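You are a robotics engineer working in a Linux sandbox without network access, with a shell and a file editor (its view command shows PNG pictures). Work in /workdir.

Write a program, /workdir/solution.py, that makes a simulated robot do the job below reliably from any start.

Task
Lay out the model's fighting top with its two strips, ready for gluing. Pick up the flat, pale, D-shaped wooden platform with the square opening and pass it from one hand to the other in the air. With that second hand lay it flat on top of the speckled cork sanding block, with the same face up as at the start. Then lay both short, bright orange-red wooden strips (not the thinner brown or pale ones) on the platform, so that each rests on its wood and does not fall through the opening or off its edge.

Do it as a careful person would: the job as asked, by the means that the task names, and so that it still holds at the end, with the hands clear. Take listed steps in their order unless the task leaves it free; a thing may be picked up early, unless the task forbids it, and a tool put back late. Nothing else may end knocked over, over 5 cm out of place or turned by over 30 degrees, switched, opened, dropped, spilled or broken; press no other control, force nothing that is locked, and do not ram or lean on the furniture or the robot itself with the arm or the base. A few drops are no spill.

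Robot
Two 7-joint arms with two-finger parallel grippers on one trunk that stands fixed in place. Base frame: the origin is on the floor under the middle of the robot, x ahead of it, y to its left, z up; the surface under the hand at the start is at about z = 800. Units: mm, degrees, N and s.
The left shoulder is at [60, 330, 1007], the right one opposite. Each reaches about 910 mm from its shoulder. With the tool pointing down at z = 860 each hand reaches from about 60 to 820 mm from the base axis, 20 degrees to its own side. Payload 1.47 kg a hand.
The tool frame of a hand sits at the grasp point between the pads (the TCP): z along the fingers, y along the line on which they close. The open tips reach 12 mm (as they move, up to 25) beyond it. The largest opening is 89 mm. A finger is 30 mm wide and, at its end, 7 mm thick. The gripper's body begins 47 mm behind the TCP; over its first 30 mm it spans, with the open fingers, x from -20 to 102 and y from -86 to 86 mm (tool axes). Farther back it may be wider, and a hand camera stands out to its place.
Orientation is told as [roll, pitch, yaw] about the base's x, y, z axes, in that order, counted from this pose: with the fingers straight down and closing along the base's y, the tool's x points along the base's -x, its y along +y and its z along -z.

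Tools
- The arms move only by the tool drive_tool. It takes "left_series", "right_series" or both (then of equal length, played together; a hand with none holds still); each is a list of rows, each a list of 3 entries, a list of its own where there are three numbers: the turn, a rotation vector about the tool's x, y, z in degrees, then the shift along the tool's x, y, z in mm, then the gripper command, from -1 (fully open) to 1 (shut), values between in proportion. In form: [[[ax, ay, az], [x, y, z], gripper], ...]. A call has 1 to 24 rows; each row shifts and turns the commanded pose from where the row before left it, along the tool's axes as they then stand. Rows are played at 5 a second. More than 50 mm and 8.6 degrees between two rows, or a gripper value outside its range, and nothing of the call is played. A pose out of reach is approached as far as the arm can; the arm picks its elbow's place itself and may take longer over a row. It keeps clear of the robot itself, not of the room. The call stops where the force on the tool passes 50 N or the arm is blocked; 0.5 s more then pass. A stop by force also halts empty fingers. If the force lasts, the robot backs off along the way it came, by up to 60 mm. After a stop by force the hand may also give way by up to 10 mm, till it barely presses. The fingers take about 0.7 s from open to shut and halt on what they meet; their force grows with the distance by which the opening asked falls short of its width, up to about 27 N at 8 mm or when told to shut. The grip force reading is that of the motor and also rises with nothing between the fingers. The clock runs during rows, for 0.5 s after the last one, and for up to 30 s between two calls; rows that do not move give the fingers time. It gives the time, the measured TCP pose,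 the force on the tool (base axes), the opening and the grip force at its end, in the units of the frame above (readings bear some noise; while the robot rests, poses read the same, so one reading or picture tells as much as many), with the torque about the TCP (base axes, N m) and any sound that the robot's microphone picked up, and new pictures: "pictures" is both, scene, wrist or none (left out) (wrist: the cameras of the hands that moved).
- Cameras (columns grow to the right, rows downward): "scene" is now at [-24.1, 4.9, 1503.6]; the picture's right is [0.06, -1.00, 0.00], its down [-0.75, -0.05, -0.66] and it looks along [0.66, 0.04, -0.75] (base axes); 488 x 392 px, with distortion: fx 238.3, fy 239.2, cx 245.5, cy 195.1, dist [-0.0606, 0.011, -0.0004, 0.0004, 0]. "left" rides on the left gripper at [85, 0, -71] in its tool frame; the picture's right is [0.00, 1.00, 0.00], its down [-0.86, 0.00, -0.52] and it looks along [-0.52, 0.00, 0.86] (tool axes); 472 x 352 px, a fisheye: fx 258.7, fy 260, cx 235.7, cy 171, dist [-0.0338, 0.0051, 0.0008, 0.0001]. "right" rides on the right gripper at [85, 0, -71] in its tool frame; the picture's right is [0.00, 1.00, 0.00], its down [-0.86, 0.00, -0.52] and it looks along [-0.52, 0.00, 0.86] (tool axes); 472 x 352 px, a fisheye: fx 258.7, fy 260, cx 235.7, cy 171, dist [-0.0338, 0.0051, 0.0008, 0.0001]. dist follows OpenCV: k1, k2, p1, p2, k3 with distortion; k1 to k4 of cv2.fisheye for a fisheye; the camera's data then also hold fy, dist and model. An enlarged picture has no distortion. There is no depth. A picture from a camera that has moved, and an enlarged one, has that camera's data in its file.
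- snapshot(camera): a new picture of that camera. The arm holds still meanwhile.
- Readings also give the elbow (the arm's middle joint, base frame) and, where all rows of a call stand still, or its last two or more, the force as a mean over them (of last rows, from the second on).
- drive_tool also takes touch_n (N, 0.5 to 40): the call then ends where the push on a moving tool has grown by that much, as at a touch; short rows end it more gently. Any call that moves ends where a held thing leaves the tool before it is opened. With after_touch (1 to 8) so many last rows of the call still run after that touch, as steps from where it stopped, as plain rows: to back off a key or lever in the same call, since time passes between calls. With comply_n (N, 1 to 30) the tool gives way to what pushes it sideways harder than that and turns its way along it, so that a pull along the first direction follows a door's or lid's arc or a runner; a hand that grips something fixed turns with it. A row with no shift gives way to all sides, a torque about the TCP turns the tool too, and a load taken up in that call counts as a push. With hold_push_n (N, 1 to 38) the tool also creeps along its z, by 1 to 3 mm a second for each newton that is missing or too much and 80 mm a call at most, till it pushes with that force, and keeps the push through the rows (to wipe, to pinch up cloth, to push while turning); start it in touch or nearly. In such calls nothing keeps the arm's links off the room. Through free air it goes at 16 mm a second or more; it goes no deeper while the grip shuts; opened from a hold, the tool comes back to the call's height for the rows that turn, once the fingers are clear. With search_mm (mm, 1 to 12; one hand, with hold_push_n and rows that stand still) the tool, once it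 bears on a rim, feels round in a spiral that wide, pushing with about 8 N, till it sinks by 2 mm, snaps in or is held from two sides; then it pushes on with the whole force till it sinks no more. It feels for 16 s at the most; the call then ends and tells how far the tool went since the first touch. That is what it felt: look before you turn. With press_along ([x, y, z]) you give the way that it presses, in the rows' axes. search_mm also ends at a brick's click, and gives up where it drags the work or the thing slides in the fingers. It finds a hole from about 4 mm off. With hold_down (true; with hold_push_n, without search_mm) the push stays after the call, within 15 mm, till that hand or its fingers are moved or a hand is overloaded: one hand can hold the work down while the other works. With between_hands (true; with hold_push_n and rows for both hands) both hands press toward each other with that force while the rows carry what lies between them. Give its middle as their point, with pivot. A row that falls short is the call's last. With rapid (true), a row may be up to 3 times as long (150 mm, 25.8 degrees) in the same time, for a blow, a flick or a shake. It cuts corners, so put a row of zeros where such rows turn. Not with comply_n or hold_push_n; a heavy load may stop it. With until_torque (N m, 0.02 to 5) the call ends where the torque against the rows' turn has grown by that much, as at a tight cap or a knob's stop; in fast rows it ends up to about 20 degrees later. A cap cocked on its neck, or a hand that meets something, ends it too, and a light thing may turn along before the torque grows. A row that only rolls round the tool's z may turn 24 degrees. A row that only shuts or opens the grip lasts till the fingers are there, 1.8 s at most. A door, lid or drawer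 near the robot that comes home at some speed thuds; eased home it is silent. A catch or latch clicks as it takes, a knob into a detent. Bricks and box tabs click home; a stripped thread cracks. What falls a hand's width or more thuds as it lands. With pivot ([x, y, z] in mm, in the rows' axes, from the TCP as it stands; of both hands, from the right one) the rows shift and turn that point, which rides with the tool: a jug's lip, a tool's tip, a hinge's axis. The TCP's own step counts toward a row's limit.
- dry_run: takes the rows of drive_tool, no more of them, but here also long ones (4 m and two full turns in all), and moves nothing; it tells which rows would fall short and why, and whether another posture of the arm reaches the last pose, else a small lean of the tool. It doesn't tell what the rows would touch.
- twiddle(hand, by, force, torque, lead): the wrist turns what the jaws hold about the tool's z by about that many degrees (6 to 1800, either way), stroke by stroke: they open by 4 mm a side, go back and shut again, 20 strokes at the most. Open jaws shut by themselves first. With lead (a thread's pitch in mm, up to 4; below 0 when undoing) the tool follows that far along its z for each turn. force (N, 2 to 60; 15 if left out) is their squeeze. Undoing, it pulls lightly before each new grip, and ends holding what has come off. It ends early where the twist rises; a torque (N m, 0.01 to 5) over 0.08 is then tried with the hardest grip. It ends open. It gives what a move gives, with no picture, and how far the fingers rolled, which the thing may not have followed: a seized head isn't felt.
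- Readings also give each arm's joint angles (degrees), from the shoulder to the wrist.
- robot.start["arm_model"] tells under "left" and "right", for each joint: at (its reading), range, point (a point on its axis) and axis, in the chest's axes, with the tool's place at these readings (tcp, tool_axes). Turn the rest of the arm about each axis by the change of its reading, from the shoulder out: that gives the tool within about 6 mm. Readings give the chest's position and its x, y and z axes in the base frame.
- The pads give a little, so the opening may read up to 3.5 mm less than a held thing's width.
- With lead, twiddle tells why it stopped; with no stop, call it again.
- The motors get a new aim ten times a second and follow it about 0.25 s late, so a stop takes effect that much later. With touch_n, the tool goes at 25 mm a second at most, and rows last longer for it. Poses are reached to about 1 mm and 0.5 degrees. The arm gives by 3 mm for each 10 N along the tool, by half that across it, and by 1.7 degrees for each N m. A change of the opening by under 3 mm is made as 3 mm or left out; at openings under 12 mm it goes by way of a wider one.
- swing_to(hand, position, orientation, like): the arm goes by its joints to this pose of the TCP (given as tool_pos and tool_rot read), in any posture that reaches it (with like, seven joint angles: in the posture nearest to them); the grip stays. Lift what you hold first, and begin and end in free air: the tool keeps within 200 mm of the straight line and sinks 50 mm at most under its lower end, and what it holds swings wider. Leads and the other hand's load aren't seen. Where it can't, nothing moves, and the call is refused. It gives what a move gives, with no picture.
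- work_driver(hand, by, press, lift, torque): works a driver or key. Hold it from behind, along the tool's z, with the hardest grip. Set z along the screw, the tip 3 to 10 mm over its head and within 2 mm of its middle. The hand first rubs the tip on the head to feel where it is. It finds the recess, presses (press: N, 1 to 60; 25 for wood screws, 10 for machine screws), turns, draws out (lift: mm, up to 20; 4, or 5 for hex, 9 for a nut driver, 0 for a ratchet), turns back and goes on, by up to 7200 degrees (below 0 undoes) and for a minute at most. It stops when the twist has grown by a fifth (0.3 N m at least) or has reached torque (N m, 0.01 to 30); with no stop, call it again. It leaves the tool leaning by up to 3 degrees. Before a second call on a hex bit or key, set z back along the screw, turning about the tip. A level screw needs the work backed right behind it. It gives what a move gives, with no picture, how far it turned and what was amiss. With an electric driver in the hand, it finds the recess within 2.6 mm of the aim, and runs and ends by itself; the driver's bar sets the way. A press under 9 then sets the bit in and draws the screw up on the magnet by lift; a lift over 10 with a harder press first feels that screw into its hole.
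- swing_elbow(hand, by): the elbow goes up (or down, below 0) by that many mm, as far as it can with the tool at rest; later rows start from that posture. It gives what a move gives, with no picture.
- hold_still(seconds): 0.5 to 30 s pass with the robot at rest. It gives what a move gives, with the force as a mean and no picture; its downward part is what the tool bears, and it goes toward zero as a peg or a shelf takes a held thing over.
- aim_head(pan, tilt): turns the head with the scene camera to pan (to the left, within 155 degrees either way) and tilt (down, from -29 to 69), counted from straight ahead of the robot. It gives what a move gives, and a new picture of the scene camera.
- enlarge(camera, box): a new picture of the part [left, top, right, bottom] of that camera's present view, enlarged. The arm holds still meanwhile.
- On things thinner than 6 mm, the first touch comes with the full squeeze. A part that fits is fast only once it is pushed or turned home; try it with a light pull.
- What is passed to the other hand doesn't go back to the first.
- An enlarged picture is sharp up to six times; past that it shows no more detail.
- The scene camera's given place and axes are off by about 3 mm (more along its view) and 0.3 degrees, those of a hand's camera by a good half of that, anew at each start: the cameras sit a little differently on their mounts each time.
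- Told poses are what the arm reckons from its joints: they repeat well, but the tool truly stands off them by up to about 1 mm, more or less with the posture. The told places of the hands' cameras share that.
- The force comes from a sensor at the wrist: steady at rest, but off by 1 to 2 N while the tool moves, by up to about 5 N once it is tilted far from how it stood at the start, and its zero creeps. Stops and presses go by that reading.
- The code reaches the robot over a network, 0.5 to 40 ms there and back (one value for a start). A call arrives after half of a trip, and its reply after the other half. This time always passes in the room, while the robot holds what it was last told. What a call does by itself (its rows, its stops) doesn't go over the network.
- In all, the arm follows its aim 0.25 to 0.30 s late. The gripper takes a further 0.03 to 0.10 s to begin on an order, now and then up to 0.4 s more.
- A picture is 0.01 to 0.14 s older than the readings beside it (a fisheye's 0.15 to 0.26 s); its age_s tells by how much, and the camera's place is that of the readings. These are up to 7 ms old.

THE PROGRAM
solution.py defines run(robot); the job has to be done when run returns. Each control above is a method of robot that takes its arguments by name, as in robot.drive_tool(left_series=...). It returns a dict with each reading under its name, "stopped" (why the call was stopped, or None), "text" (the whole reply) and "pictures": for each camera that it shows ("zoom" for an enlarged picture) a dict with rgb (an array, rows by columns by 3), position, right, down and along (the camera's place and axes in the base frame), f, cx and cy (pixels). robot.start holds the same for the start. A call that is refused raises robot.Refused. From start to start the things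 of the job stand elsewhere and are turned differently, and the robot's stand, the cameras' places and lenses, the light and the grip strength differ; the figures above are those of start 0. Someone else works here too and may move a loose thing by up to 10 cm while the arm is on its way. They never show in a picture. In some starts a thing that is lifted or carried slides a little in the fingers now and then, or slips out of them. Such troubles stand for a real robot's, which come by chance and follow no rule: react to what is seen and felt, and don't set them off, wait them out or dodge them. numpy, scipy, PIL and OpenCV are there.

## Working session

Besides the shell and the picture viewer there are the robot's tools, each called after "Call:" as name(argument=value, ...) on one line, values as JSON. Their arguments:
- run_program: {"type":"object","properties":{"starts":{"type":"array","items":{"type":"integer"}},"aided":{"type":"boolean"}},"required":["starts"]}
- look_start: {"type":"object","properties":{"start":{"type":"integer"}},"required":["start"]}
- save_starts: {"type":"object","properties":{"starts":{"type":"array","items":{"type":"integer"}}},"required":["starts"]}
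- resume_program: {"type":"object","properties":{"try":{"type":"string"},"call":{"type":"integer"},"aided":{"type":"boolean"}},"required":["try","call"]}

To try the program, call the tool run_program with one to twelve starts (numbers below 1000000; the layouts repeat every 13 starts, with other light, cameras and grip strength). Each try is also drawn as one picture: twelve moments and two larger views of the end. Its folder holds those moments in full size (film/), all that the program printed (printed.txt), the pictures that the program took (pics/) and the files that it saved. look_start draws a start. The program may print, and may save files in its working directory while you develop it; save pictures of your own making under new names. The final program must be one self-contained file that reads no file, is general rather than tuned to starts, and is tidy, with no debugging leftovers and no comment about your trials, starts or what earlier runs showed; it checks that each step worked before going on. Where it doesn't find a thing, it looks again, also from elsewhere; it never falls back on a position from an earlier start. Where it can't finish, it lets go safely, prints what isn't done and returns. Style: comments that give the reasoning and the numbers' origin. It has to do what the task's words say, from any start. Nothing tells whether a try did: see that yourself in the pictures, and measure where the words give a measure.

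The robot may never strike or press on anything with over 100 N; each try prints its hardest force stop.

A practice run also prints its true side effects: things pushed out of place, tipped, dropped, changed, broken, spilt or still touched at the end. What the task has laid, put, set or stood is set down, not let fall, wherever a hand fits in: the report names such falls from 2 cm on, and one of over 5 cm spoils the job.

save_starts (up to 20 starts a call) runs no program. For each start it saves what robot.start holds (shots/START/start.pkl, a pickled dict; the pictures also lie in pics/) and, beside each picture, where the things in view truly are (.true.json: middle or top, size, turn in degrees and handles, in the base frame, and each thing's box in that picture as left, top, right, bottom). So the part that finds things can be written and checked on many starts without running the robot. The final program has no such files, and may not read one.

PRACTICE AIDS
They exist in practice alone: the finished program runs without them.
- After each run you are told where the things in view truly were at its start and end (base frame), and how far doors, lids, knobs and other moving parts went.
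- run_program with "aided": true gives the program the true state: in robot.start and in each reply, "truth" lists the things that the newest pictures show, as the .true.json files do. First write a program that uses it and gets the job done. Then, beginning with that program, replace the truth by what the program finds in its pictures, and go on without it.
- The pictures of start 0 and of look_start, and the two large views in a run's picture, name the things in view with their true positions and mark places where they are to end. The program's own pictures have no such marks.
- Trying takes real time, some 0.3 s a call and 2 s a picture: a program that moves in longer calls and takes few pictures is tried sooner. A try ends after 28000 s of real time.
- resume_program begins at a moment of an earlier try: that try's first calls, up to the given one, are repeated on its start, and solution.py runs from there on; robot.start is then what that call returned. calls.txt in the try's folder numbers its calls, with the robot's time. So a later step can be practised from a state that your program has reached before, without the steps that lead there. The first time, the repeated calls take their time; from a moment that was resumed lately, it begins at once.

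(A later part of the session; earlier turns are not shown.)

Call:
run_program(starts=[124,125,126,127,128,129,130,131,132,133,134,135])

```text
start 124: the program ran to its end; ended at 220 s after 142 calls; force stops 0; side effects: none; picture: runs/050_start124/film.png
truly, at the start (base frame, mm): fighting top middle [731.0, 97.0, 805.0], turned -86.0 degrees; sanding block middle [511.0, 12.0, 815.0], turned 5.0 degrees; notched trestletree middle [356.0, 127.0, 802.0], turned -83.0 degrees; pin vice middle [671.0, 191.0, 810.0], turned -22.0 degrees; glue tube middle [698.0, 206.0, 807.0], turned -141.0 degrees; marker cap middle [705.0, 276.0, 807.0], turned 156.0 degrees; walnut batten middle [691.0, 37.0, 804.0], turned -129.0 degrees; steel rule middle [711.0, 270.0, 803.0], turned 151.0 degrees; empty zip bag middle [746.0, -20.0, 804.0], its own corners [[724.0, 56.0, 804.0], [679.0, -71.0, 804.0], [766.0, -102.0, 804.0], [811.0, 24.0, 804.0]], 100% lying open; nail file middle [732.0, 149.0, 805.0], turned -12.0 degrees; black bottle cap middle [739.0, 175.0, 807.0], turned -90.0 degrees; paper scrap middle [745.0, 198.0, 804.0], its own corners [[720.0, 210.0, 803.0], [724.0, 163.0, 803.0], [784.0, 188.0, 804.0], [765.0, 219.0, 806.0]], 100% lying open; lime strip middle [756.0, 232.0, 804.0], turned 151.0 degrees; flat marker middle [757.0, 253.0, 807.0], turned 156.0 degrees; narrow lime strip middle [774.0, 215.0, 804.0], turned 151.0 degrees; cotton rag middle [690.0, -398.0, 801.0], its own corners [[614.0, -344.0, 801.0], [615.0, -346.0, 803.0], [765.0, -348.0, 802.0], [764.0, -347.0, 801.0]], 52% lying open
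truly, at the end (base frame, mm): fighting top middle [510.0, 14.0, 832.0], turned -174.0 degrees; sanding block middle [511.0, 12.0, 815.0], turned 5.0 degrees; notched trestletree middle [506.0, 37.0, 835.0], turned 7.0 degrees; notched trestletree middle [509.0, -10.0, 835.0], turned 6.0 degrees; fore yard middle [635.0, -690.0, 804.0], turned -89.0 degrees
truly, parts that move: vice knob turns from 0 (shut) to 2160 (open) degrees: 0 at the start, 0 to 0 on the way, 0 at the end; vice jaw slides from 0 (shut) to 18 (open) mm: 0 at the start, 0 to 0 on the way, 0 at the end
Done: the platform lies on the block with both strips on it.

start 125: the program ran to its end; ended at 199 s after 135 calls; force stops 0; side effects: none; picture: runs/050_start125/film.png
truly, at the start (base frame, mm): fighting top middle [781.0, 97.0, 805.0], turned -86.0 degrees; sanding block middle [445.0, -91.0, 815.0], turned -99.0 degrees; notched trestletree middle [774.0, -227.0, 805.0], turned -168.0 degrees; notched trestletree middle [485.0, 188.0, 802.0], turned 74.0 degrees; pin vice middle [721.0, 191.0, 810.0], turned -22.0 degrees; glue tube middle [748.0, 206.0, 807.0], turned -141.0 degrees; marker cap middle [755.0, 276.0, 807.0], turned 156.0 degrees; walnut batten middle [741.0, 37.0, 804.0], turned -129.0 degrees; steel rule middle [761.0, 270.0, 803.0], turned 151.0 degrees; nail file middle [782.0, 149.0, 805.0], turned -12.0 degrees; black bottle cap middle [789.0, 175.0, 807.0], turned -90.0 degrees; paper scrap middle [795.0, 198.0, 804.0], its own corners [[770.0, 210.0, 803.0], [774.0, 163.0, 803.0], [834.0, 188.0, 804.0], [815.0, 219.0, 806.0]], 100% lying open; lime strip middle [806.0, 232.0, 804.0], turned 151.0 degrees; flat marker middle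 [807.0, 253.0, 807.0], turned 156.0 degrees; cotton rag middle [740.0, -398.0, 801.0], its own corners [[664.0, -344.0, 801.0], [665.0, -346.0, 803.0], [815.0, -348.0, 802.0], [814.0, -347.0, 801.0]], 52% lying open; narrow lime strip middle [824.0, 215.0, 804.0], turned 151.0 degrees
truly, at the end (base frame, mm): fighting top middle [445.0, -89.0, 832.0], turned -99.0 degrees; sanding block middle [445.0, -91.0, 815.0], turned -99.0 degrees; notched trestletree middle [419.0, -87.0, 835.0], turned -100.0 degrees; notched trestletree middle [465.0, -95.0, 835.0], turned 80.0 degrees
truly, parts that move: drill switch turns from -12 (shut) to 12 (open) degrees: -12 at the start, -12 to -12 on the way, -12 at the end; drill chuck turns from 0 (shut) to 360 (open) degrees: 0 at the start, 0 to 0 on the way, 0 at the end; drill quill slides from 0 (shut) to 30 (open) mm: -0 at the start, -0 to -0 on the way, -0 at the end; drill feed lever turns from 0 (shut) to 60 (open) degrees: -0 at the start, -0 to -0 on the way, -0 at the end
Done: the platform lies on the block with both strips on it.

start 126: the program ran to its end; ended at 220 s after 171 calls; force stops 0; side effects: none; picture: runs/050_start126/film.png
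truly, at the start (base frame, mm): fighting top middle [483.0, 621.0, 805.0], turned -41.0 degrees; sanding block middle [374.0, 303.0, 815.0], turned 90.0 degrees; notched trestletree middle [786.0, 495.0, 805.0], turned -158.0 degrees; walnut batten middle [497.0, 551.0, 804.0], turned -84.0 degrees; empty zip bag middle [577.0, 549.0, 804.0], its own corners [[508.0, 587.0, 804.0], [565.0, 465.0, 804.0], [649.0, 505.0, 804.0], [591.0, 627.0, 804.0]], 100% lying open; pin vice middle [375.0, 645.0, 810.0], turned 23.0 degrees; nail file middle [447.0, 658.0, 805.0], turned 33.0 degrees; black bottle cap middle [434.0, 682.0, 807.0], turned -45.0 degrees; glue tube middle [383.0, 675.0, 807.0], turned -96.0 degrees; glue tube cap middle [364.0, 677.0, 810.0], turned -96.0 degrees; paper scrap middle [422.0, 703.0, 804.0], its own corners [[396.0, 693.0, 803.0], [432.0, 663.0, 803.0], [457.0, 723.0, 804.0], [421.0, 731.0, 806.0]], 100% lying open; cutting mat middle [590.0, 661.0, 801.0], turned -45.0 degrees; narrow lime strip middle [430.0, 735.0, 804.0], turned -164.0 degrees; lime strip middle [405.0, 734.0, 804.0], turned -164.0 degrees; crosstree middle [557.0, 711.0, 804.0], turned -5.0 degrees; steel rule middle [346.0, 729.0, 803.0], turned -164.0 degrees
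truly, at the end (base frame, mm): fighting top middle [374.0, 302.0, 832.0], turned -91.0 degrees; sanding block middle [374.0, 304.0, 815.0], turned 90.0 degrees; notched trestletree middle [396.0, 300.0, 835.0], turned 90.0 degrees; notched trestletree middle [351.0, 301.0, 835.0], turned 90.0 degrees
truly, parts that move: vice knob turns from 0 (shut) to 2160 (open) degrees: 0 at the start, 0 to 0 on the way, 0 at the end; drill switch turns from -12 (shut) to 12 (open) degrees: -12 at the start, -12 to -12 on the way, -12 at the end; sanding disc turns from 0 (shut) to 360 (open) degrees: 0 at the start, 0 to 0 on the way, 0 at the end; drill quill slides from 0 (shut) to 30 (open) mm: -0 at the start, -0 to -0 on the way, -0 at the end; drill chuck turns from 0 (shut) to 360 (open) degrees: 0 at the start, 0 to 0 on the way, 0 at the end; vice jaw slides from 0 (shut) to 18 (open) mm: 0 at the start, 0 to 0 on the way, 0 at the end
Done: the platform lies on the block with both strips on it.

start 127: the program ran to its end; ended at 205 s after 134 calls; force stops 0; side effects: none; picture: runs/050_start127/film.png
truly, at the start (base frame, mm): fighting top middle [781.0, 97.0, 805.0], turned -86.0 degrees; sanding block middle [451.0, 42.0, 815.0], turned -167.0 degrees; notched trestletree middle [705.0, -178.0, 805.0], turned -155.0 degrees; notched trestletree middle [471.0, 366.0, 802.0], turned 180.0 degrees; empty zip bag middle [796.0, -20.0, 804.0], its own corners [[774.0, 56.0, 804.0], [729.0, -71.0, 804.0], [816.0, -102.0, 804.0], [861.0, 25.0, 804.0]], 100% lying open; pin vice middle [721.0, 191.0, 810.0], turned -22.0 degrees
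truly, at the end (base frame, mm): fighting top middle [450.0, 45.0, 832.0], turned -166.0 degrees; sanding block middle [451.0, 42.0, 815.0], turned -166.0 degrees; notched trestletree middle [454.0, 24.0, 835.0], turned -166.0 degrees; notched trestletree middle [442.0, 69.0, 835.0], turned -166.0 degrees
truly, parts that move: drill switch turns from -12 (shut) to 12 (open) degrees: -12 at the start, -12 to -12 on the way, -12 at the end; drill chuck turns from 0 (shut) to 360 (open) degrees: 0 at the start, 0 to 0 on the way, 0 at the end; drill quill slides from 0 (shut) to 30 (open) mm: -0 at the start, -0 to -0 on the way, -0 at the end
Done: the platform lies on the block with both strips on it.

start 128: the program ran to its end; ended at 255 s after 163 calls; force stops 0; side effects: none; picture: runs/050_start128/film.png
truly, at the start (base frame, mm): fighting top middle [731.0, 147.0, 805.0], turned -86.0 degrees; sanding block middle [453.0, 105.0, 815.0], turned -26.0 degrees; notched trestletree middle [743.0, -107.0, 805.0], turned -173.0 degrees; notched trestletree middle [442.0, 9.0, 802.0], turned -49.0 degrees; pin vice middle [671.0, 241.0, 810.0], turned -22.0 degrees; walnut batten middle [691.0, 87.0, 804.0], turned -129.0 degrees; glue tube middle [698.0, 256.0, 807.0], turned -141.0 degrees; empty zip bag middle [746.0, 30.0, 804.0], its own corners [[724.0, 106.0, 804.0], [679.0, -21.0, 804.0], [766.0, -52.0, 804.0], [811.0, 74.0, 804.0]], 100% lying open; cotton rag middle [690.0, -348.0, 801.0], its own corners [[614.0, -294.0, 801.0], [615.0, -296.0, 803.0], [765.0, -298.0, 802.0], [764.0, -297.0, 801.0]], 52% lying open; marker cap middle [705.0, 326.0, 807.0], turned 156.0 degrees; steel rule middle [711.0, 320.0, 803.0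], turned 151.0 degrees; nail file middle [732.0, 199.0, 805.0], turned -12.0 degrees; black bottle cap middle [739.0, 225.0, 807.0], turned -90.0 degrees; paper scrap middle [745.0, 248.0, 804.0], its own corners [[720.0, 260.0, 803.0], [724.0, 213.0, 803.0], [784.0, 238.0, 804.0], [765.0, 269.0, 806.0]], 100% lying open
truly, at the end (base frame, mm): fighting top middle [453.0, 107.0, 832.0], turned -25.0 degrees; sanding block middle [453.0, 105.0, 815.0], turned -26.0 degrees; notched trestletree middle [445.0, 84.0, 835.0], turned -25.0 degrees; notched trestletree middle [462.0, 127.0, 835.0], turned -25.0 degrees
truly, parts that move: vice knob turns from 0 (shut) to 2160 (open) degrees: 0 at the start, 0 to 0 on the way, 0 at the end; sanding disc turns from 0 (shut) to 360 (open) degrees: 0 at the start, 0 to 0 on the way, 0 at the end; drill switch turns from -12 (shut) to 12 (open) degrees: -12 at the start, -12 to -12 on the way, -12 at the end; drill quill slides from 0 (shut) to 30 (open) mm: -0 at the start, -0 to -0 on the way, -0 at the end; drill chuck turns from 0 (shut) to 360 (open) degrees: 0 at the start, 0 to 0 on the way, 0 at the end; drill feed lever turns from 0 (shut) to 60 (open) degrees: -0 at the start, -0 to -0 on the way, -0 at the end
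Trying again: the right hand missed the strip.
Trying again: the strip isn't where it was.
Done: the platform lies on the block with both strips on it.

start 129: the program ran to its end; ended at 271 s after 175 calls; force stops 0; side effects: none; picture: runs/050_start129/film.png
truly, at the start (base frame, mm): fighting top middle [389.0, 573.0, 805.0], turned -135.0 degrees; sanding block middle [374.0, 408.0, 815.0], turned -120.0 degrees; notched trestletree middle [716.0, 500.0, 805.0], turned -105.0 degrees; notched trestletree middle [246.0, 368.0, 802.0], turned -34.0 degrees; marker cap middle [303.0, 765.0, 807.0], turned -159.0 degrees; steel rule middle [311.0, 765.0, 803.0], turned -164.0 degrees; pin vice middle [339.0, 680.0, 810.0], turned 23.0 degrees; glue tube middle [348.0, 710.0, 807.0], turned -96.0 degrees; flat marker middle [355.0, 785.0, 807.0], turned -159.0 degrees; lime strip middle [370.0, 769.0, 804.0], turned -164.0 degrees; paper scrap middle [386.0, 738.0, 804.0], its own corners [[360.0, 729.0, 803.0], [397.0, 698.0, 803.0], [421.0, 758.0, 804.0], [385.0, 767.0, 806.0]], 100% lying open; black bottle cap middle [398.0, 717.0, 807.0], turned -45.0 degrees; narrow lime strip middle [395.0, 770.0, 804.0], turned -164.0 degrees; nail file middle [412.0, 694.0, 805.0], turned 33.0 degrees; thread hank middle [396.0, 831.0, 804.0], turned -45.0 degrees; fittings bag middle [409.0, 849.0, 804.0], its own corners [[400.0, 913.0, 805.0], [343.0, 823.0, 805.0], [414.0, 779.0, 804.0], [471.0, 868.0, 803.0]], 100% lying open
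truly, at the end (base frame, mm): fighting top middle [375.0, 409.0, 832.0], turned 60.0 degrees; sanding block middle [374.0, 408.0, 815.0], turned -120.0 degrees; notched trestletree middle [398.0, 399.0, 835.0], turned -121.0 degrees; notched trestletree middle [357.0, 422.0, 835.0], turned -119.0 degrees
truly, parts that move: vice knob turns from 0 (shut) to 2160 (open) degrees: 0 at the start, 0 to 0 on the way, 0 at the end; vice jaw slides from 0 (shut) to 18 (open) mm: 0 at the start, 0 to 0 on the way, 0 at the end; drill switch turns from -12 (shut) to 12 (open) degrees: -12 at the start, -12 to -12 on the way, -12 at the end; drill chuck turns from 0 (shut) to 360 (open) degrees: 0 at the start, 0 to 0 on the way, 0 at the end; drill quill slides from 0 (shut) to 30 (open) mm: -0 at the start, -0 to -0 on the way, -0 at the end; drill feed lever turns from 0 (shut) to 60 (open) degrees: -0 at the start, -0 to -0 on the way, -0 at the end
Trying again: the left hand didn't arrive (out of reach).
Done: the platform lies on the block with both strips on it.

start 130: the program ran to its end; ended at 366 s after 248 calls; force stops 0; side effects: none; picture: runs/050_start130/film.png
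truly, at the start (base frame, mm): fighting top middle [822.0, 140.0, 805.0], turned 86.0 degrees; sanding block middle [507.0, 55.0, 815.0], turned 39.0 degrees; notched trestletree middle [732.0, -151.0, 805.0], turned -131.0 degrees; notched trestletree middle [413.0, 328.0, 802.0], turned 162.0 degrees; pin vice middle [721.0, 241.0, 810.0], turned -22.0 degrees; marker cap middle [755.0, 326.0, 807.0], turned 156.0 degrees; glue tube middle [748.0, 256.0, 807.0], turned -141.0 degrees; steel rule middle [761.0, 320.0, 803.0], turned 151.0 degrees; black bottle cap middle [789.0, 225.0, 807.0], turned -90.0 degrees; nail file middle [782.0, 199.0, 805.0], turned -12.0 degrees; cotton rag middle [740.0, -348.0, 801.0], its own corners [[664.0, -294.0, 801.0], [665.0, -296.0, 803.0], [815.0, -298.0, 802.0], [814.0, -297.0, 801.0]], 52% lying open; paper scrap middle [795.0, 248.0, 804.0], its own corners [[770.0, 260.0, 803.0], [774.0, 213.0, 803.0], [834.0, 238.0, 804.0], [815.0, 269.0, 806.0]], 100% lying open; lime strip middle [806.0, 282.0, 804.0], turned 151.0 degrees; flat marker middle [807.0, 303.0, 807.0], turned 156.0 degrees
truly, at the end (base frame, mm): fighting top middle [824.0, 147.0, 805.0], turned 86.0 degrees; sanding block middle [507.0, 55.0, 815.0], turned 39.0 degrees; notched trestletree middle [732.0, -151.0, 805.0], turned -131.0 degrees; notched trestletree middle [413.0, 328.0, 802.0], turned 162.0 degrees
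Trying again: the left hand missed the platform.
Trying again: the left hand missed the platform.
Trying again: the left hand missed the platform.
Trying again: the left hand missed the platform.
Trying again: the left hand missed the platform.
Trying again: the left hand missed the platform.
Trying again: the left hand missed the platform.
Trying again: the left hand missed the platform.
Trying again: the left hand missed the platform.
Not done: passing the platform, laying it and laying the strips; repeating it didn't help.

start 131: the program ran to its end; ended at 262 s after 160 calls; force stops 0; side effects: none; picture: runs/050_start131/film.png
truly, at the start (base frame, mm): fighting top middle [731.0, 97.0, 805.0], turned -86.0 degrees; sanding block middle [432.0, 45.0, 815.0], turned 147.0 degrees; notched trestletree middle [782.0, -160.0, 805.0], turned 97.0 degrees; notched trestletree middle [550.0, -52.0, 802.0], turned -150.0 degrees; walnut batten middle [691.0, 37.0, 804.0], turned -129.0 degrees; cotton rag middle [690.0, -398.0, 801.0], its own corners [[614.0, -344.0, 801.0], [615.0, -346.0, 803.0], [765.0, -348.0, 802.0], [764.0, -347.0, 801.0]], 52% lying open; empty zip bag middle [746.0, -20.0, 804.0], its own corners [[724.0, 56.0, 804.0], [679.0, -71.0, 804.0], [766.0, -102.0, 804.0], [811.0, 24.0, 804.0]], 100% lying open; pin vice middle [671.0, 191.0, 810.0], turned -22.0 degrees; glue tube cap middle [686.0, 221.0, 810.0], turned -141.0 degrees
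truly, at the end (base frame, mm): fighting top middle [433.0, 47.0, 832.0], turned 147.0 degrees; sanding block middle [432.0, 45.0, 815.0], turned 147.0 degrees; notched trestletree middle [446.0, 68.0, 835.0], turned -33.0 degrees; notched trestletree middle [419.0, 31.0, 835.0], turned 147.0 degrees
truly, parts that move: sanding disc turns from 0 (shut) to 360 (open) degrees: 0 at the start, 0 to 0 on the way, 0 at the end; drill switch turns from -12 (shut) to 12 (open) degrees: -12 at the start, -12 to -12 on the way, -12 at the end; drill quill slides from 0 (shut) to 30 (open) mm: -0 at the start, -0 to -0 on the way, -0 at the end; drill feed lever turns from 0 (shut) to 60 (open) degrees: -0 at the start, -0 to -0 on the way, -0 at the end
Trying again: the strip has turned.
Done: the platform lies on the block with both strips on it.

start 132: the program ran to its end; ended at 259 s after 176 calls; force stops 0; side effects: none; picture: runs/050_start132/film.png
truly, at the start (base frame, mm): fighting top middle [831.0, 97.0, 805.0], turned -86.0 degrees; sanding block middle [570.0, -103.0, 815.0], turned -10.0 degrees; notched trestletree middle [745.0, -197.0, 805.0], turned -6.0 degrees; notched trestletree middle [491.0, 46.0, 802.0], turned -115.0 degrees; walnut batten middle [791.0, 37.0, 804.0], turned -129.0 degrees
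truly, at the end (base frame, mm): fighting top middle [571.0, -108.0, 832.0], turned 169.0 degrees; sanding block middle [570.0, -103.0, 815.0], turned -10.0 degrees; notched trestletree middle [575.0, -87.0, 835.0], turned -10.0 degrees; notched trestletree middle [563.0, -132.0, 835.0], turned 170.0 degrees
truly, parts that move: drill switch turns from -12 (shut) to 12 (open) degrees: -12 at the start, -12 to -12 on the way, -12 at the end; drill quill slides from 0 (shut) to 30 (open) mm: -0 at the start, -0 to -0 on the way, -0 at the end; drill chuck turns from 0 (shut) to 360 (open) degrees: 0 at the start, 0 to 0 on the way, 0 at the end; drill feed lever turns from 0 (shut) to 60 (open) degrees: -0 at the start, -0 to -0 on the way, -0 at the end
Trying again: the strip isn't where it was.
Done: the platform lies on the block with both strips on it.

start 133: the program ran to its end; ended at 205 s after 134 calls; force stops 0; side effects: none; picture: runs/050_start133/film.png
truly, at the start (base frame, mm): fighting top middle [781.0, 97.0, 805.0], turned -86.0 degrees; sanding block middle [438.0, -43.0, 815.0], turned -118.0 degrees; notched trestletree middle [775.0, -166.0, 805.0], turned 65.0 degrees; notched trestletree middle [423.0, 227.0, 802.0], turned -100.0 degrees; pin vice middle [721.0, 191.0, 810.0], turned -22.0 degrees; glue tube middle [748.0, 206.0, 807.0], turned -141.0 degrees; marker cap middle [755.0, 277.0, 807.0], turned 156.0 degrees; steel rule middle [761.0, 270.0, 803.0], turned 151.0 degrees; walnut batten middle [741.0, 37.0, 804.0], turned -129.0 degrees; nail file middle [782.0, 149.0, 805.0], turned -12.0 degrees; black bottle cap middle [789.0, 175.0, 807.0], turned -90.0 degrees; paper scrap middle [795.0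, 198.0, 804.0], its own corners [[770.0, 210.0, 803.0], [774.0, 163.0, 803.0], [834.0, 188.0, 804.0], [815.0, 219.0, 806.0]], 100% lying open
truly, at the end (base frame, mm): fighting top middle [438.0, -43.0, 832.0], turned -119.0 degrees; sanding block middle [438.0, -43.0, 815.0], turned -118.0 degrees; notched trestletree middle [417.0, -33.0, 835.0], turned 60.0 degrees; notched trestletree middle [456.0, -58.0, 835.0], turned -119.0 degrees
truly, parts that move: drill switch turns from -12 (shut) to 12 (open) degrees: -12 at the start, -12 to -12 on the way, -12 at the end; drill quill slides from 0 (shut) to 30 (open) mm: -0 at the start, -0 to -0 on the way, -0 at the end; drill chuck turns from 0 (shut) to 360 (open) degrees: 0 at the start, 0 to 0 on the way, 0 at the end; drill feed lever turns from 0 (shut) to 60 (open) degrees: -0 at the start, -0 to -0 on the way, -0 at the end
Done: the platform lies on the block with both strips on it.

start 134: the program ran to its end; ended at 287 s after 182 calls; force stops 0; side effects: none; picture: runs/050_start134/film.png
truly, at the start (base frame, mm): fighting top middle [781.0, 97.0, 805.0], turned -86.0 degrees; sanding block middle [452.0, -43.0, 815.0], turned -163.0 degrees; notched trestletree middle [887.0, -166.0, 805.0], turned 91.0 degrees; notched trestletree middle [585.0, 405.0, 802.0], turned -116.0 degrees; marker cap middle [755.0, 276.0, 807.0], turned 156.0 degrees; pin vice middle [721.0, 191.0, 810.0], turned -22.0 degrees; steel rule middle [761.0, 270.0, 803.0], turned 151.0 degrees; glue tube middle [748.0, 206.0, 807.0], turned -141.0 degrees; flat marker middle [807.0, 253.0, 807.0], turned 156.0 degrees; lime strip middle [806.0, 232.0, 804.0], turned 151.0 degrees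; paper scrap middle [795.0, 198.0, 804.0], its own corners [[770.0, 210.0, 803.0], [774.0, 163.0, 803.0], [834.0, 188.0, 804.0], [815.0, 219.0, 806.0]], 100% lying open; nail file middle [782.0, 149.0, 805.0], turned -12.0 degrees; narrow lime strip middle [824.0, 215.0, 804.0], turned 151.0 degrees; pencil middle [825.0, 500.0, 804.0], turned -86.0 degrees; thread hank middle [867.0, 257.0, 804.0], turned -90.0 degrees; fittings bag middle [890.0, 261.0, 804.0], its own corners [[928.0, 312.0, 805.0], [825.0, 289.0, 805.0], [844.0, 207.0, 804.0], [947.0, 230.0, 803.0]], 100% lying open
truly, at the end (base frame, mm): fighting top middle [451.0, -42.0, 832.0], turned -163.0 degrees; sanding block middle [452.0, -43.0, 815.0], turned -163.0 degrees; notched trestletree middle [457.0, -65.0, 835.0], turned 16.0 degrees; notched trestletree middle [441.0, -21.0, 835.0], turned -163.0 degrees
truly, parts that move: drill switch turns from -12 (shut) to 12 (open) degrees: -12 at the start, -12 to -12 on the way, -12 at the end; drill chuck turns from 0 (shut) to 360 (open) degrees: 0 at the start, 0 to 0 on the way, 0 at the end; drill quill slides from 0 (shut) to 30 (open) mm: -0 at the start, -0 to -0 on the way, -0 at the end; drill feed lever turns from 0 (shut) to 60 (open) degrees: -0 at the start, -0 to -0 on the way, -0 at the end; sanding disc turns from 0 (shut) to 360 (open) degrees: 0 at the start, 0 to 0 on the way, 0 at the end; sander switch turns from -12 (shut) to 12 (open) degrees: -12 at the start, -12 to -12 on the way, -12 at the end
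Trying again: the left hand missed the strip.
Trying again: the strip isn't where it was.
Done: the platform lies on the block with both strips on it.

start 135: the program ran to its end; ended at 269 s after 168 calls; force stops 1, the hardest at 50 N; side effects: none; picture: runs/050_start135/film.png
truly, at the start (base frame, mm): fighting top middle [781.0, 97.0, 805.0], turned -86.0 degrees; sanding block middle [464.0, -134.0, 815.0], turned -180.0 degrees; notched trestletree middle [456.0, -28.0, 802.0], turned -78.0 degrees; pin vice middle [721.0, 191.0, 810.0], turned -22.0 degrees; glue tube middle [748.0, 206.0, 807.0], turned -141.0 degrees; marker cap middle [755.0, 276.0, 807.0], turned 156.0 degrees; steel rule middle [761.0, 270.0, 803.0], turned 151.0 degrees; nail file middle [782.0, 149.0, 805.0], turned -12.0 degrees; black bottle cap middle [789.0, 175.0, 807.0], turned -90.0 degrees; paper scrap middle [795.0, 198.0, 804.0], its own corners [[770.0, 210.0, 803.0], [774.0, 163.0, 803.0], [834.0, 188.0, 804.0], [815.0, 219.0, 806.0]], 100% lying open; cotton rag middle [740.0, -398.0, 801.0], its own corners [[664.0, -344.0, 801.0], [665.0, -346.0, 803.0], [815.0, -348.0, 802.0], [814.0, -347.0, 801.0]], 52% lying open
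truly, at the end (base frame, mm): fighting top middle [463.0, -136.0, 832.0], turned 0.0 degrees; sanding block middle [464.0, -134.0, 815.0], turned -180.0 degrees; notched trestletree middle [464.0, -160.0, 835.0], turned 0.0 degrees; notched trestletree middle [463.0, -115.0, 835.0], turned 0.0 degrees
truly, parts that move: serving bobbin slides from 0 (shut) to 130 (open) mm: 0 at the start, 0 to 0 on the way, 0 at the end; serving crank turns from 0 (shut) to 360 (open) degrees: -0 at the start, -0 to -0 on the way, -0 at the end; serving lay shaft turns from 0 (shut) to 360 (open) degrees: -0 at the start, -0 to -0 on the way, -0 at the end; drill quill slides from 0 (shut) to 30 (open) mm: -0 at the start, -0 to -0 on the way, -0 at the end; drill feed lever turns from 0 (shut) to 60 (open) degrees: -0 at the start, -0 to -0 on the way, -0 at the end; drill chuck turns from 0 (shut) to 360 (open) degrees: 0 at the start, 0 to 0 on the way, 0 at the end
Done: the platform lies on the block with both strips on it.
```

```bash
cd /workdir; ls runs/050_start130/pics/*zoom.png | wc -l; python dev/mont.py /tmp/m.png 4 $(ls runs/050_start130/pics/*_left.png | sed -n '3,6p') $(for f in $(ls runs/050_start130/pics/*_left.png | sed -n '3,6p'); do n=$(basename $f | cut -c1-3); printf "runs/050_start130/pics/%03d_zoom.png " $((10#$n+1)); done); head -45 runs/050_start130/calls.txt | tr '\n' ';'; echo; grep -v -E "^[0-9]+ [0-9.]+ s [a-z_]+$" runs/050_start135/calls.txt | head; sh dev/build.sh z_debug.py
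```

```text
51
1 3.6 s swing_to;2 7.2 s swing_to;3 7.2 s snapshot;4 7.3 s enlarge;5 9.5 s enlarge;6 13.3 s enlarge;7 13.8 s enlarge;8 13.9 s enlarge;9 13.9 s enlarge;10 13.9 s enlarge;11 13.9 s enlarge;12 14.0 s enlarge;13 14.0 s enlarge;14 14.0 s enlarge;15 14.0 s enlarge;16 14.1 s enlarge;17 14.1 s dry_run;18 19.4 s drive_tool;19 21.2 s drive_tool;20 22.6 s drive_tool;21 22.6 s snapshot;22 22.6 s enlarge;23 24.8 s drive_tool;24 27.6 s swing_to;25 27.6 s dry_run;26 27.6 s dry_run;27 27.6 s dry_run;28 33.8 s drive_tool;29 35.3 s drive_tool;30 42.2 s drive_tool;31 42.2 s snapshot;32 42.2 s enlarge;33 45.3 s drive_tool;34 47.5 s drive_tool;35 48.9 s drive_tool;36 49.8 s drive_tool;37 51.0 s drive_tool;38 51.9 s drive_tool;39 53.1 s drive_tool;40 54.6 s drive_tool;41 55.5 s drive_tool;42 57.9 s drive_tool;43 60.9 s swing_to;44 62.7 s drive_tool;45 62.7 s dry_run;
1447 /workdir/solution.py
```

View /tmp/m.png

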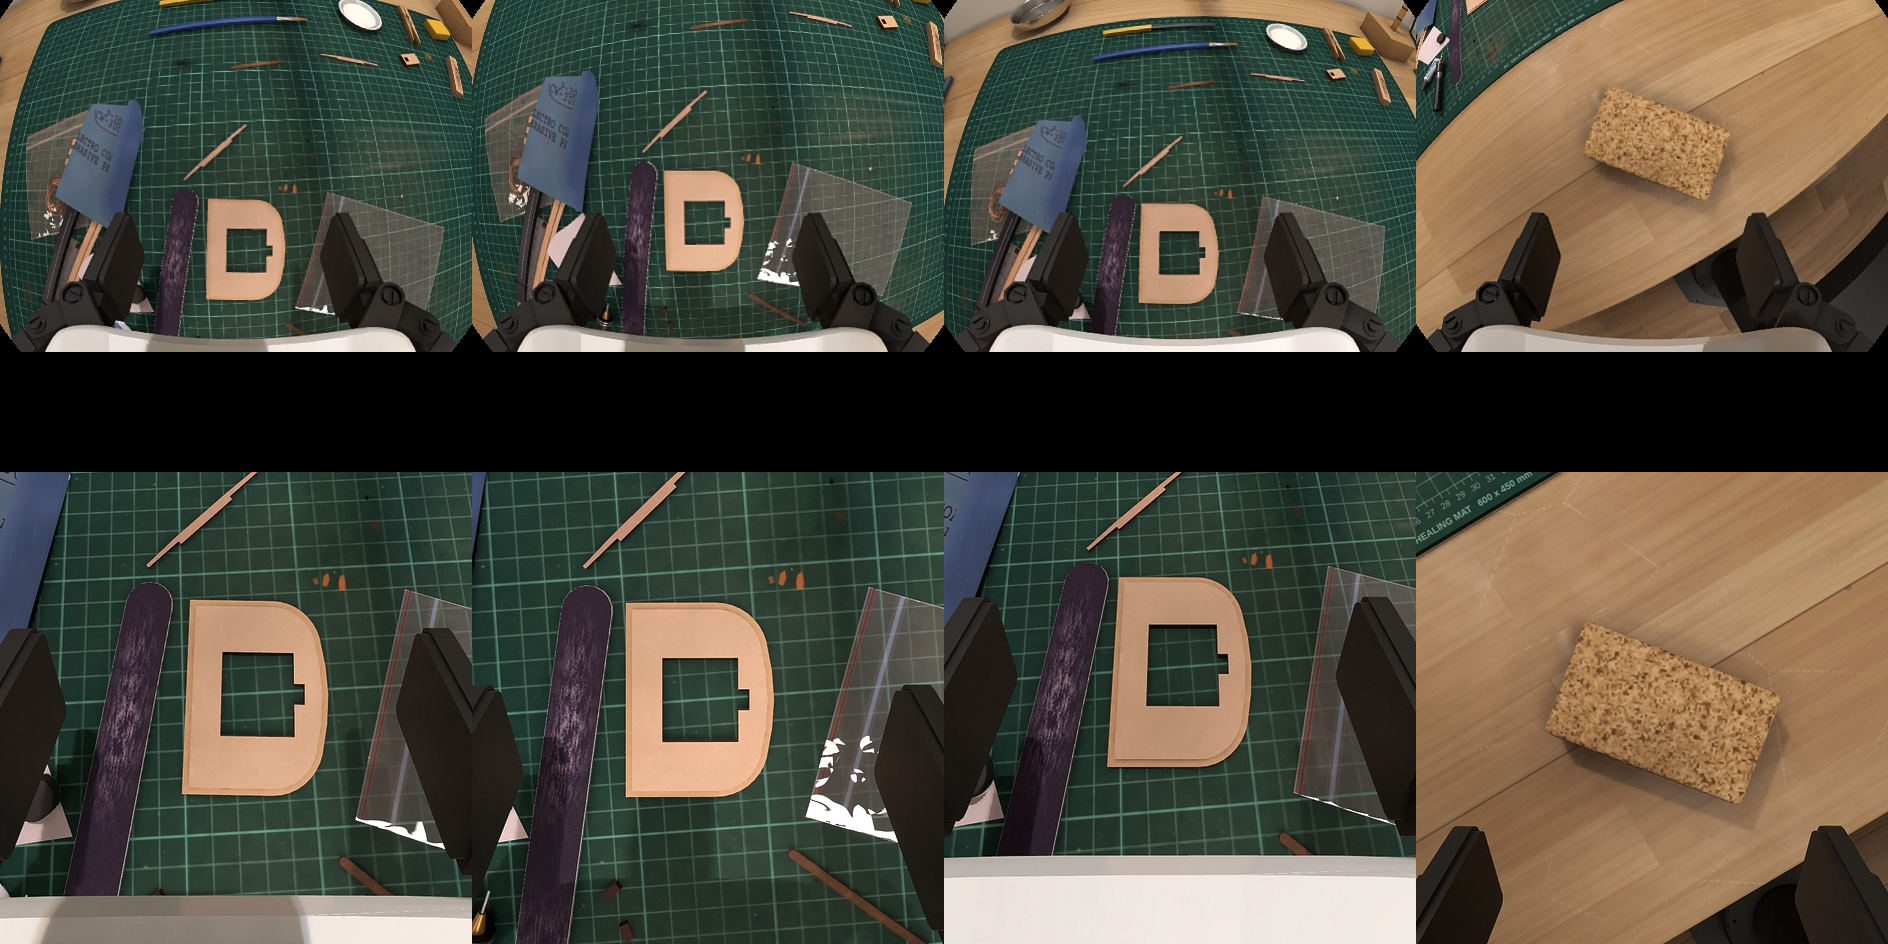

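View /workdir/runs/050_start135/film.png

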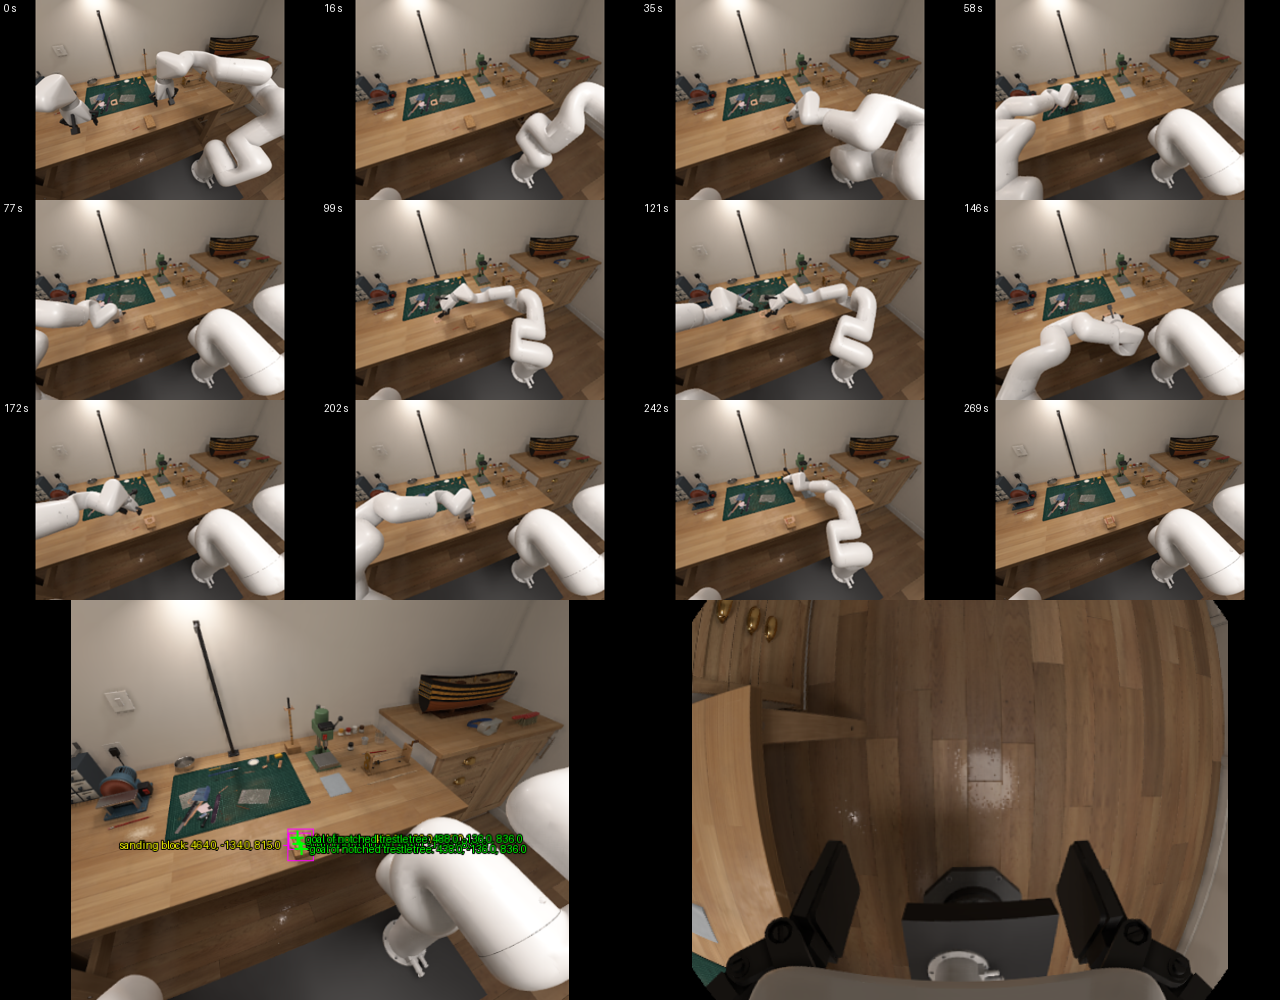

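Call:
run_program(starts=[130,135], aided=true)

```text
start 130: the program ran to its end; ended at 316 s after 210 calls; force stops 0; side effects: none; picture: runs/051_start130/film.png
truly, at the start (base frame, mm): fighting top middle [822.0, 140.0, 805.0], turned 86.0 degrees; sanding block middle [507.0, 55.0, 815.0], turned 39.0 degrees; notched trestletree middle [732.0, -151.0, 805.0], turned -131.0 degrees; notched trestletree middle [413.0, 328.0, 802.0], turned 162.0 degrees; pin vice middle [721.0, 241.0, 810.0], turned -22.0 degrees; marker cap middle [755.0, 326.0, 807.0], turned 156.0 degrees; glue tube middle [748.0, 256.0, 807.0], turned -141.0 degrees; steel rule middle [761.0, 320.0, 803.0], turned 151.0 degrees; black bottle cap middle [789.0, 225.0, 807.0], turned -90.0 degrees; nail file middle [782.0, 199.0, 805.0], turned -12.0 degrees; cotton rag middle [740.0, -348.0, 801.0], its own corners [[664.0, -294.0, 801.0], [665.0, -296.0, 803.0], [815.0, -298.0, 802.0], [814.0, -297.0, 801.0]], 52% lying open; paper scrap middle [795.0, 248.0, 804.0], its own corners [[770.0, 260.0, 803.0], [774.0, 213.0, 803.0], [834.0, 238.0, 804.0], [815.0, 269.0, 806.0]], 100% lying open; lime strip middle [806.0, 282.0, 804.0], turned 151.0 degrees; flat marker middle [807.0, 303.0, 807.0], turned 156.0 degrees
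truly, at the end (base frame, mm): fighting top middle [507.0, 57.0, 832.0], turned -142.0 degrees; sanding block middle [507.0, 55.0, 815.0], turned 39.0 degrees; notched trestletree middle [523.0, 36.0, 835.0], turned -142.0 degrees; notched trestletree middle [489.0, 76.0, 835.0], turned -141.0 degrees
truly, parts that move: drill switch turns from -12 (shut) to 12 (open) degrees: -12 at the start, -12 to -12 on the way, -12 at the end; drill quill slides from 0 (shut) to 30 (open) mm: -0 at the start, -0 to -0 on the way, -0 at the end; drill feed lever turns from 0 (shut) to 60 (open) degrees: -0 at the start, -0 to -0 on the way, -0 at the end; drill chuck turns from 0 (shut) to 360 (open) degrees: 0 at the start, 0 to 0 on the way, 0 at the end
Trying again: the left hand missed the platform.
Trying again: the left hand missed the platform.
Done: the platform lies on the block with both strips on it.

start 135: the program ran to its end; ended at 269 s after 168 calls; force stops 0; side effects: none; picture: runs/051_start135/film.png
truly, at the start (base frame, mm): fighting top middle [781.0, 97.0, 805.0], turned -86.0 degrees; sanding block middle [464.0, -134.0, 815.0], turned -180.0 degrees; notched trestletree middle [456.0, -28.0, 802.0], turned -78.0 degrees; pin vice middle [721.0, 191.0, 810.0], turned -22.0 degrees; glue tube middle [748.0, 206.0, 807.0], turned -141.0 degrees; marker cap middle [755.0, 276.0, 807.0], turned 156.0 degrees; steel rule middle [761.0, 270.0, 803.0], turned 151.0 degrees; nail file middle [782.0, 149.0, 805.0], turned -12.0 degrees; black bottle cap middle [789.0, 175.0, 807.0], turned -90.0 degrees; paper scrap middle [795.0, 198.0, 804.0], its own corners [[770.0, 210.0, 803.0], [774.0, 163.0, 803.0], [834.0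, 188.0, 804.0], [815.0, 219.0, 806.0]], 100% lying open; cotton rag middle [740.0, -398.0, 801.0], its own corners [[664.0, -344.0, 801.0], [665.0, -346.0, 803.0], [815.0, -348.0, 802.0], [814.0, -347.0, 801.0]], 52% lying open
truly, at the end (base frame, mm): fighting top middle [464.0, -136.0, 832.0], turned 0.0 degrees; sanding block middle [464.0, -134.0, 815.0], turned -180.0 degrees; notched trestletree middle [465.0, -158.0, 835.0], turned 0.0 degrees; notched trestletree middle [464.0, -113.0, 835.0], turned 0.0 degrees
truly, parts that move: serving bobbin slides from 0 (shut) to 130 (open) mm: 0 at the start, 0 to 0 on the way, 0 at the end; serving crank turns from 0 (shut) to 360 (open) degrees: -0 at the start, -0 to -0 on the way, -0 at the end; serving lay shaft turns from 0 (shut) to 360 (open) degrees: -0 at the start, -0 to -0 on the way, -0 at the end; drill quill slides from 0 (shut) to 30 (open) mm: -0 at the start, -0 to -0 on the way, -0 at the end; drill feed lever turns from 0 (shut) to 60 (open) degrees: -0 at the start, -0 to -0 on the way, -0 at the end; drill chuck turns from 0 (shut) to 360 (open) degrees: 0 at the start, 0 to 0 on the way, 0 at the end
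Done: the platform lies on the block with both strips on it.
```

```bash
cd /workdir; sed -n '/>> fetch_platform/,$p' runs/051_start130/debug.txt | grep -v -E "DRY|snapshot|enlarge|SWING|>> approach|>> back|s0\.[0-4]" | head -75 | cut -c1-175
```

```text
>> fetch_platform ('block', array([506.8,  57.6, 830. ]), np.float64(38.9))
23 t24 l 5 p [408.9 121.5 990. ] r [ -0.  30. 149.] q [-12 -42  41 151  47  39 -34] ez 1249 w 88.8 F [ 0.2 -0.6  0.7] 
   laying_cost right 0.3
   laying_cost left 0.6
>> reach_for ('platform', array([829.4, 149.7, 804.5]), np.float64(87.0)) 
28 t33 l 24 p [640.1 193.3 935. ] r [ -0.  26. 169.] q [-36  17  52 117 -31  27  25] ez 1275 w 88.8 F [-0.4 -0.7  0.5] 
29 t35 l 5 p [692.7 181.2 894.8] r [  0.  45. 177.] q [ -4  24  14 110 -90   8  89] ez 1252 w 88.8 F [-0.2 -0.7  0.7] 
30 t42 l 7 p [823.8 149.8 882.2] r [  0.  45. 177.] q [ -3  49  21  77 -66  18  59] ez 1160 w 88.8 F [-0.5 -0.7  0.8] 
<< approach ('left', ('carry', -90, 45))
>> measure left ('platform', array([829.4, 149.7, 804.5]), np.float64(87.0))
   SIGHT left platform 80 [821.5 142.1 804.5] 86.1 s0.84 err [-0.5  2.1 -2. ] 0.1 tilt 0
   SIGHT left platform 80 [821.5 142.1 804.5] 86.1 s0.84 err [-0.5  2.1 -2. ] 0.1 tilt 0
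33 t45 l 5 p [817.2 142.4 857.6] r [  0.  45. 176.] q [ -1  50  18  78 -69  16  63] ez 1154 w 66.1 F [-0.5 -1.   0.6] 
   TRUE before lower [('figh', array([822., 140., 805.]), 86.0)]
>> lower Stance(point=array([816.7, 142.5, 826.1]), yaw=np.float64(-3.867702806601912), lean=45)
34 t47 l 8 p [816.5 143.  832.1] r [  0.  45. 176.] q [  0  53  17  77 -75  14  69] ez 1140 w 66.1 F [-0.2 -1.   0.5] 
35 t48 l 11 p [816.4 142.5 830.5] r [ -0.  45. 176.] q [  0  53  17  77 -75  14  69] ez 1141 w 66.1 F [-0.4 -1.1  1.9] TOUCH
36 t49 l 2 p [816.4 142.5 830.6] r [ -0.  45. 176.] q [  0  53  17  77 -75  14  69] ez 1141 w 66.1 F [-0.4 -0.9  1.5] 
37 t50 l 9 p [816.3 142.3 830.3] r [ -0.  45. 176.] q [  0  53  17  77 -75  14  69] ez 1139 w 66.1 F [-0.3 -1.   1.7] TOUCH
38 t51 l 2 p [816.2 142.  830.4] r [ -0.  45. 176.] q [  0  53  17  77 -75  14  69] ez 1139 w 66.1 F [-0.5 -0.9  1.6] 
<< lower 4.301613269596828
   TRUE after lower [('figh', array([822., 140., 805.]), 86.0)]
39 t53 l 3 p [816.8 142.9 830.8] r [  0.  45. 176.] q [ -1  53  18  77 -74  14  67] ez 1140 w 66.1 F [-0.4 -1.1  1. ] 
>> take left ('carry', -90, 45) ('platform', array([821.5, 142.1, 804.5]), np.float64(86.1))
40 t54 l 1 p [817.2 142.1 832.6] r [  0.  45. 176.] q [ -1  53  17  77 -74  14  68] ez 1140 w 52.1 F [-0.8 -1.5  3.5] 
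41 t55 l 1 p [817.1 143.3 830.8] r [  0.  45. 176.] q [  0  53  17  77 -74  14  68] ez 1140 w 66.1 F [-0.3 -1.1  1.4] 
PRINT Trying again: the left hand missed the platform.
42 t57 l 9 p [681.5 178.1 990.5] r [  0.  45. 176.] q [-17  13  29 116 -55  12  56] ez 1282 w 66.1 F [-0.3 -1.1  0.6] 
44 t62 l 1 p [ 215.4  698.  1090.2] r [  -0.   20. -113.] q [-79 -31   9 132   6  59  -5] ez 1283 w 88.8 F [ 0.1 -0.1  0. ] 
>> pass_platform
>> size_up_block
>> fetch_platform ('block', array([506.8,  57.6, 830. ]), np.float64(38.9))
   laying_cost right 0.3
   laying_cost left 0.6
>> reach_for ('platform', array([821.5, 142.1, 804.5]), np.float64(86.1)) 
48 t67 l 24 p [646.8 186.  933.4] r [  0.  24. 170.] q [-34  20  51 113 -32  32  25] ez 1270 w 88.8 F [-0.2 -0.5  0. ] 
49 t69 l 4 p [690.7 174.4 894.8] r [  0.  32. 176.] q [-17  27  34 109 -52  22  49] ez 1246 w 88.8 F [-0.1 -0.9  0.4] 
50 t76 l 7 p [821.5 142.5 882.7] r [  0.  32. 176.] q [ -5  54  32  68 -49  37  37] ez 1142 w 88.8 F [-0.1 -0.6  0.6] 
<< approach ('left', ('carry', -90, 32))
>> measure left ('platform', array([821.5, 142.1, 804.5]), np.float64(86.1))
   SIGHT left platform 80 [821.9 144.4 804.5] 86.1 s0.84 err [-1.1  2.4 -2. ] 0.1 tilt 0
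   SIGHT left platform 80 [821.9 144.4 804.5] 86.1 s0.84 err [-1.1  2.4 -2. ] 0.1 tilt 0
53 t78 l 5 p [822.5 144.9 858.2] r [  0.  32. 176.] q [ -4  56  30  68 -50  34  38] ez 1133 w 66.1 F [-0.4 -0.9  0.7] 
   TRUE before lower [('figh', array([823., 142., 805.]), 86.0)]
>> lower Stance(point=array([822.1, 144.4, 826.2]), yaw=np.float64(-3.8834630199755367), lean=32)
54 t81 l 8 p [822.4 143.7 832.5] r [  0.  32. 176.] q [ -4  58  28  68 -51  32  39] ez 1121 w 66.1 F [-0.2 -0.7  0.6] 
55 t82 l 11 p [822.5 144.5 830.8] r [ -0.  32. 176.] q [ -3  58  28  68 -51  32  40] ez 1121 w 66.1 F [-0.2 -0.7  1.6] TOUCH
56 t83 l 2 p [822.5 144.5 830.8] r [ -0.  32. 176.] q [ -3  58  28  68 -51  32  40] ez 1121 w 66.1 F [ 0.  -0.6  1.7] 
57 t85 l 9 p [822.5 144.5 830.7] r [ -0.  32. 176.] q [ -3  58  28  68 -51  32  40] ez 1121 w 66.1 F [ 0.1 -0.7  2. ] TOUCH
58 t86 l 2 p [822.5 144.4 830.7] r [ -0.  32. 176.] q [ -3  58  28  68 -51  32  40] ez 1121 w 66.1 F [ 0.3 -0.6  1.9] 
<< lower 4.470567776570874
   TRUE after lower [('figh', array([823., 142., 805.]), 86.0)]
59 t87 l 3 p [822.4 144.2 831.1] r [  0.  32. 176.] q [ -3  58  28  68 -51  32  40] ez 1122 w 66.1 F [ 0.  -0.8  1.4] 
>> take left ('carry', -90, 32) ('platform', array([821.9, 144.4, 804.5]), np.float64(86.1))
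60 t89 l 1 p [822.  144.4 833.2] r [  0.  32. 176.] q [ -4  58  28  68 -51  32  39] ez 1123 w 51.5 F [ 0.  -0.6  2. ] stopped in row 1 (left hand): the held thing left the too
61 t90 l 1 p [821.9 144.3 832.9] r [  0.  32. 176.] q [ -4  58  28  68 -51  32  39] ez 1123 w 65.5 F [-0.2 -0.8  0.4] 
PRINT Trying again: the left hand missed the platform.
62 t92 l 9 p [681.4 177.9 989.6] r [  0.  32. 176.] q [-26  18  44 108 -35  30  35] ez 1274 w 65.5 F [-0.2 -1.   0.4] 
64 t96 l 1 p [ 215.8  698.1 1090.5] r [  -0.   20. -113.] q [-79 -31   9 132   6  59  -5] ez 1283 w 88.8 F [ 0.  -0.6 -0.4] 
>> pass_platform
>> size_up_block
>> fetch_platform ('block', array([506.8,  57.6, 830. ]), np.float64(38.9))
   laying_cost right 0.3
   laying_cost left 0.6
>> reach_for ('platform', array([821.9, 144.4, 804.5]), np.float64(86.1)) 
68 t102 l 24 p [636.1 188.3 940.8] r [  0.  27. 168.] q [-38  16  54 118 -30  26  23] ez 1279 w 88.8 F [-0.3 -0.8  0.3] 
69 t104 l 6 p [691.4 175.1 895.4] r [  0.  55. 176.] q [  -9   25   23  110 -130   15  127] ez 1251 w 88.8 F [-0.4 -1.4  0.8] 
70 t110 l 6 p [813.7 145.  881.2] r [  0.  55. 176.] q [  -2   47   18   80 -102   13   95] ez 1166 w 88.8 F [-0.4 -1.7  1. ] 
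<< approach ('left', ('carry', -90, 55))
>> measure left ('platform', array([821.9, 144.4, 804.5]), np.float64(86.1))
   SIGHT left platform 80 [822.9 143.2 804.5] 86.0 s0.83 err [-0.1  2.2 -2. ] -0.0 tilt 0
   SIGHT left platform 80 [822.9 143.2 804.5] 86.0 s0.83 err [-0.1  2.2 -2. ] -0.0 tilt 0
73 t113 l 5 p [813.9 143.8 856.3] r [ -0.  55. 176.] q [  -1   50   17   78 -109   13  101] ez 1154 w 65.5 F [-0.4 -1.2  1.1] 
   TRUE before lower [('figh', array([823., 141., 805.]), 86.0)]
>> lower Stance(point=array([814.4, 143.8, 825.1]), yaw=np.float64(-4.022611604671468), lean=55)
```

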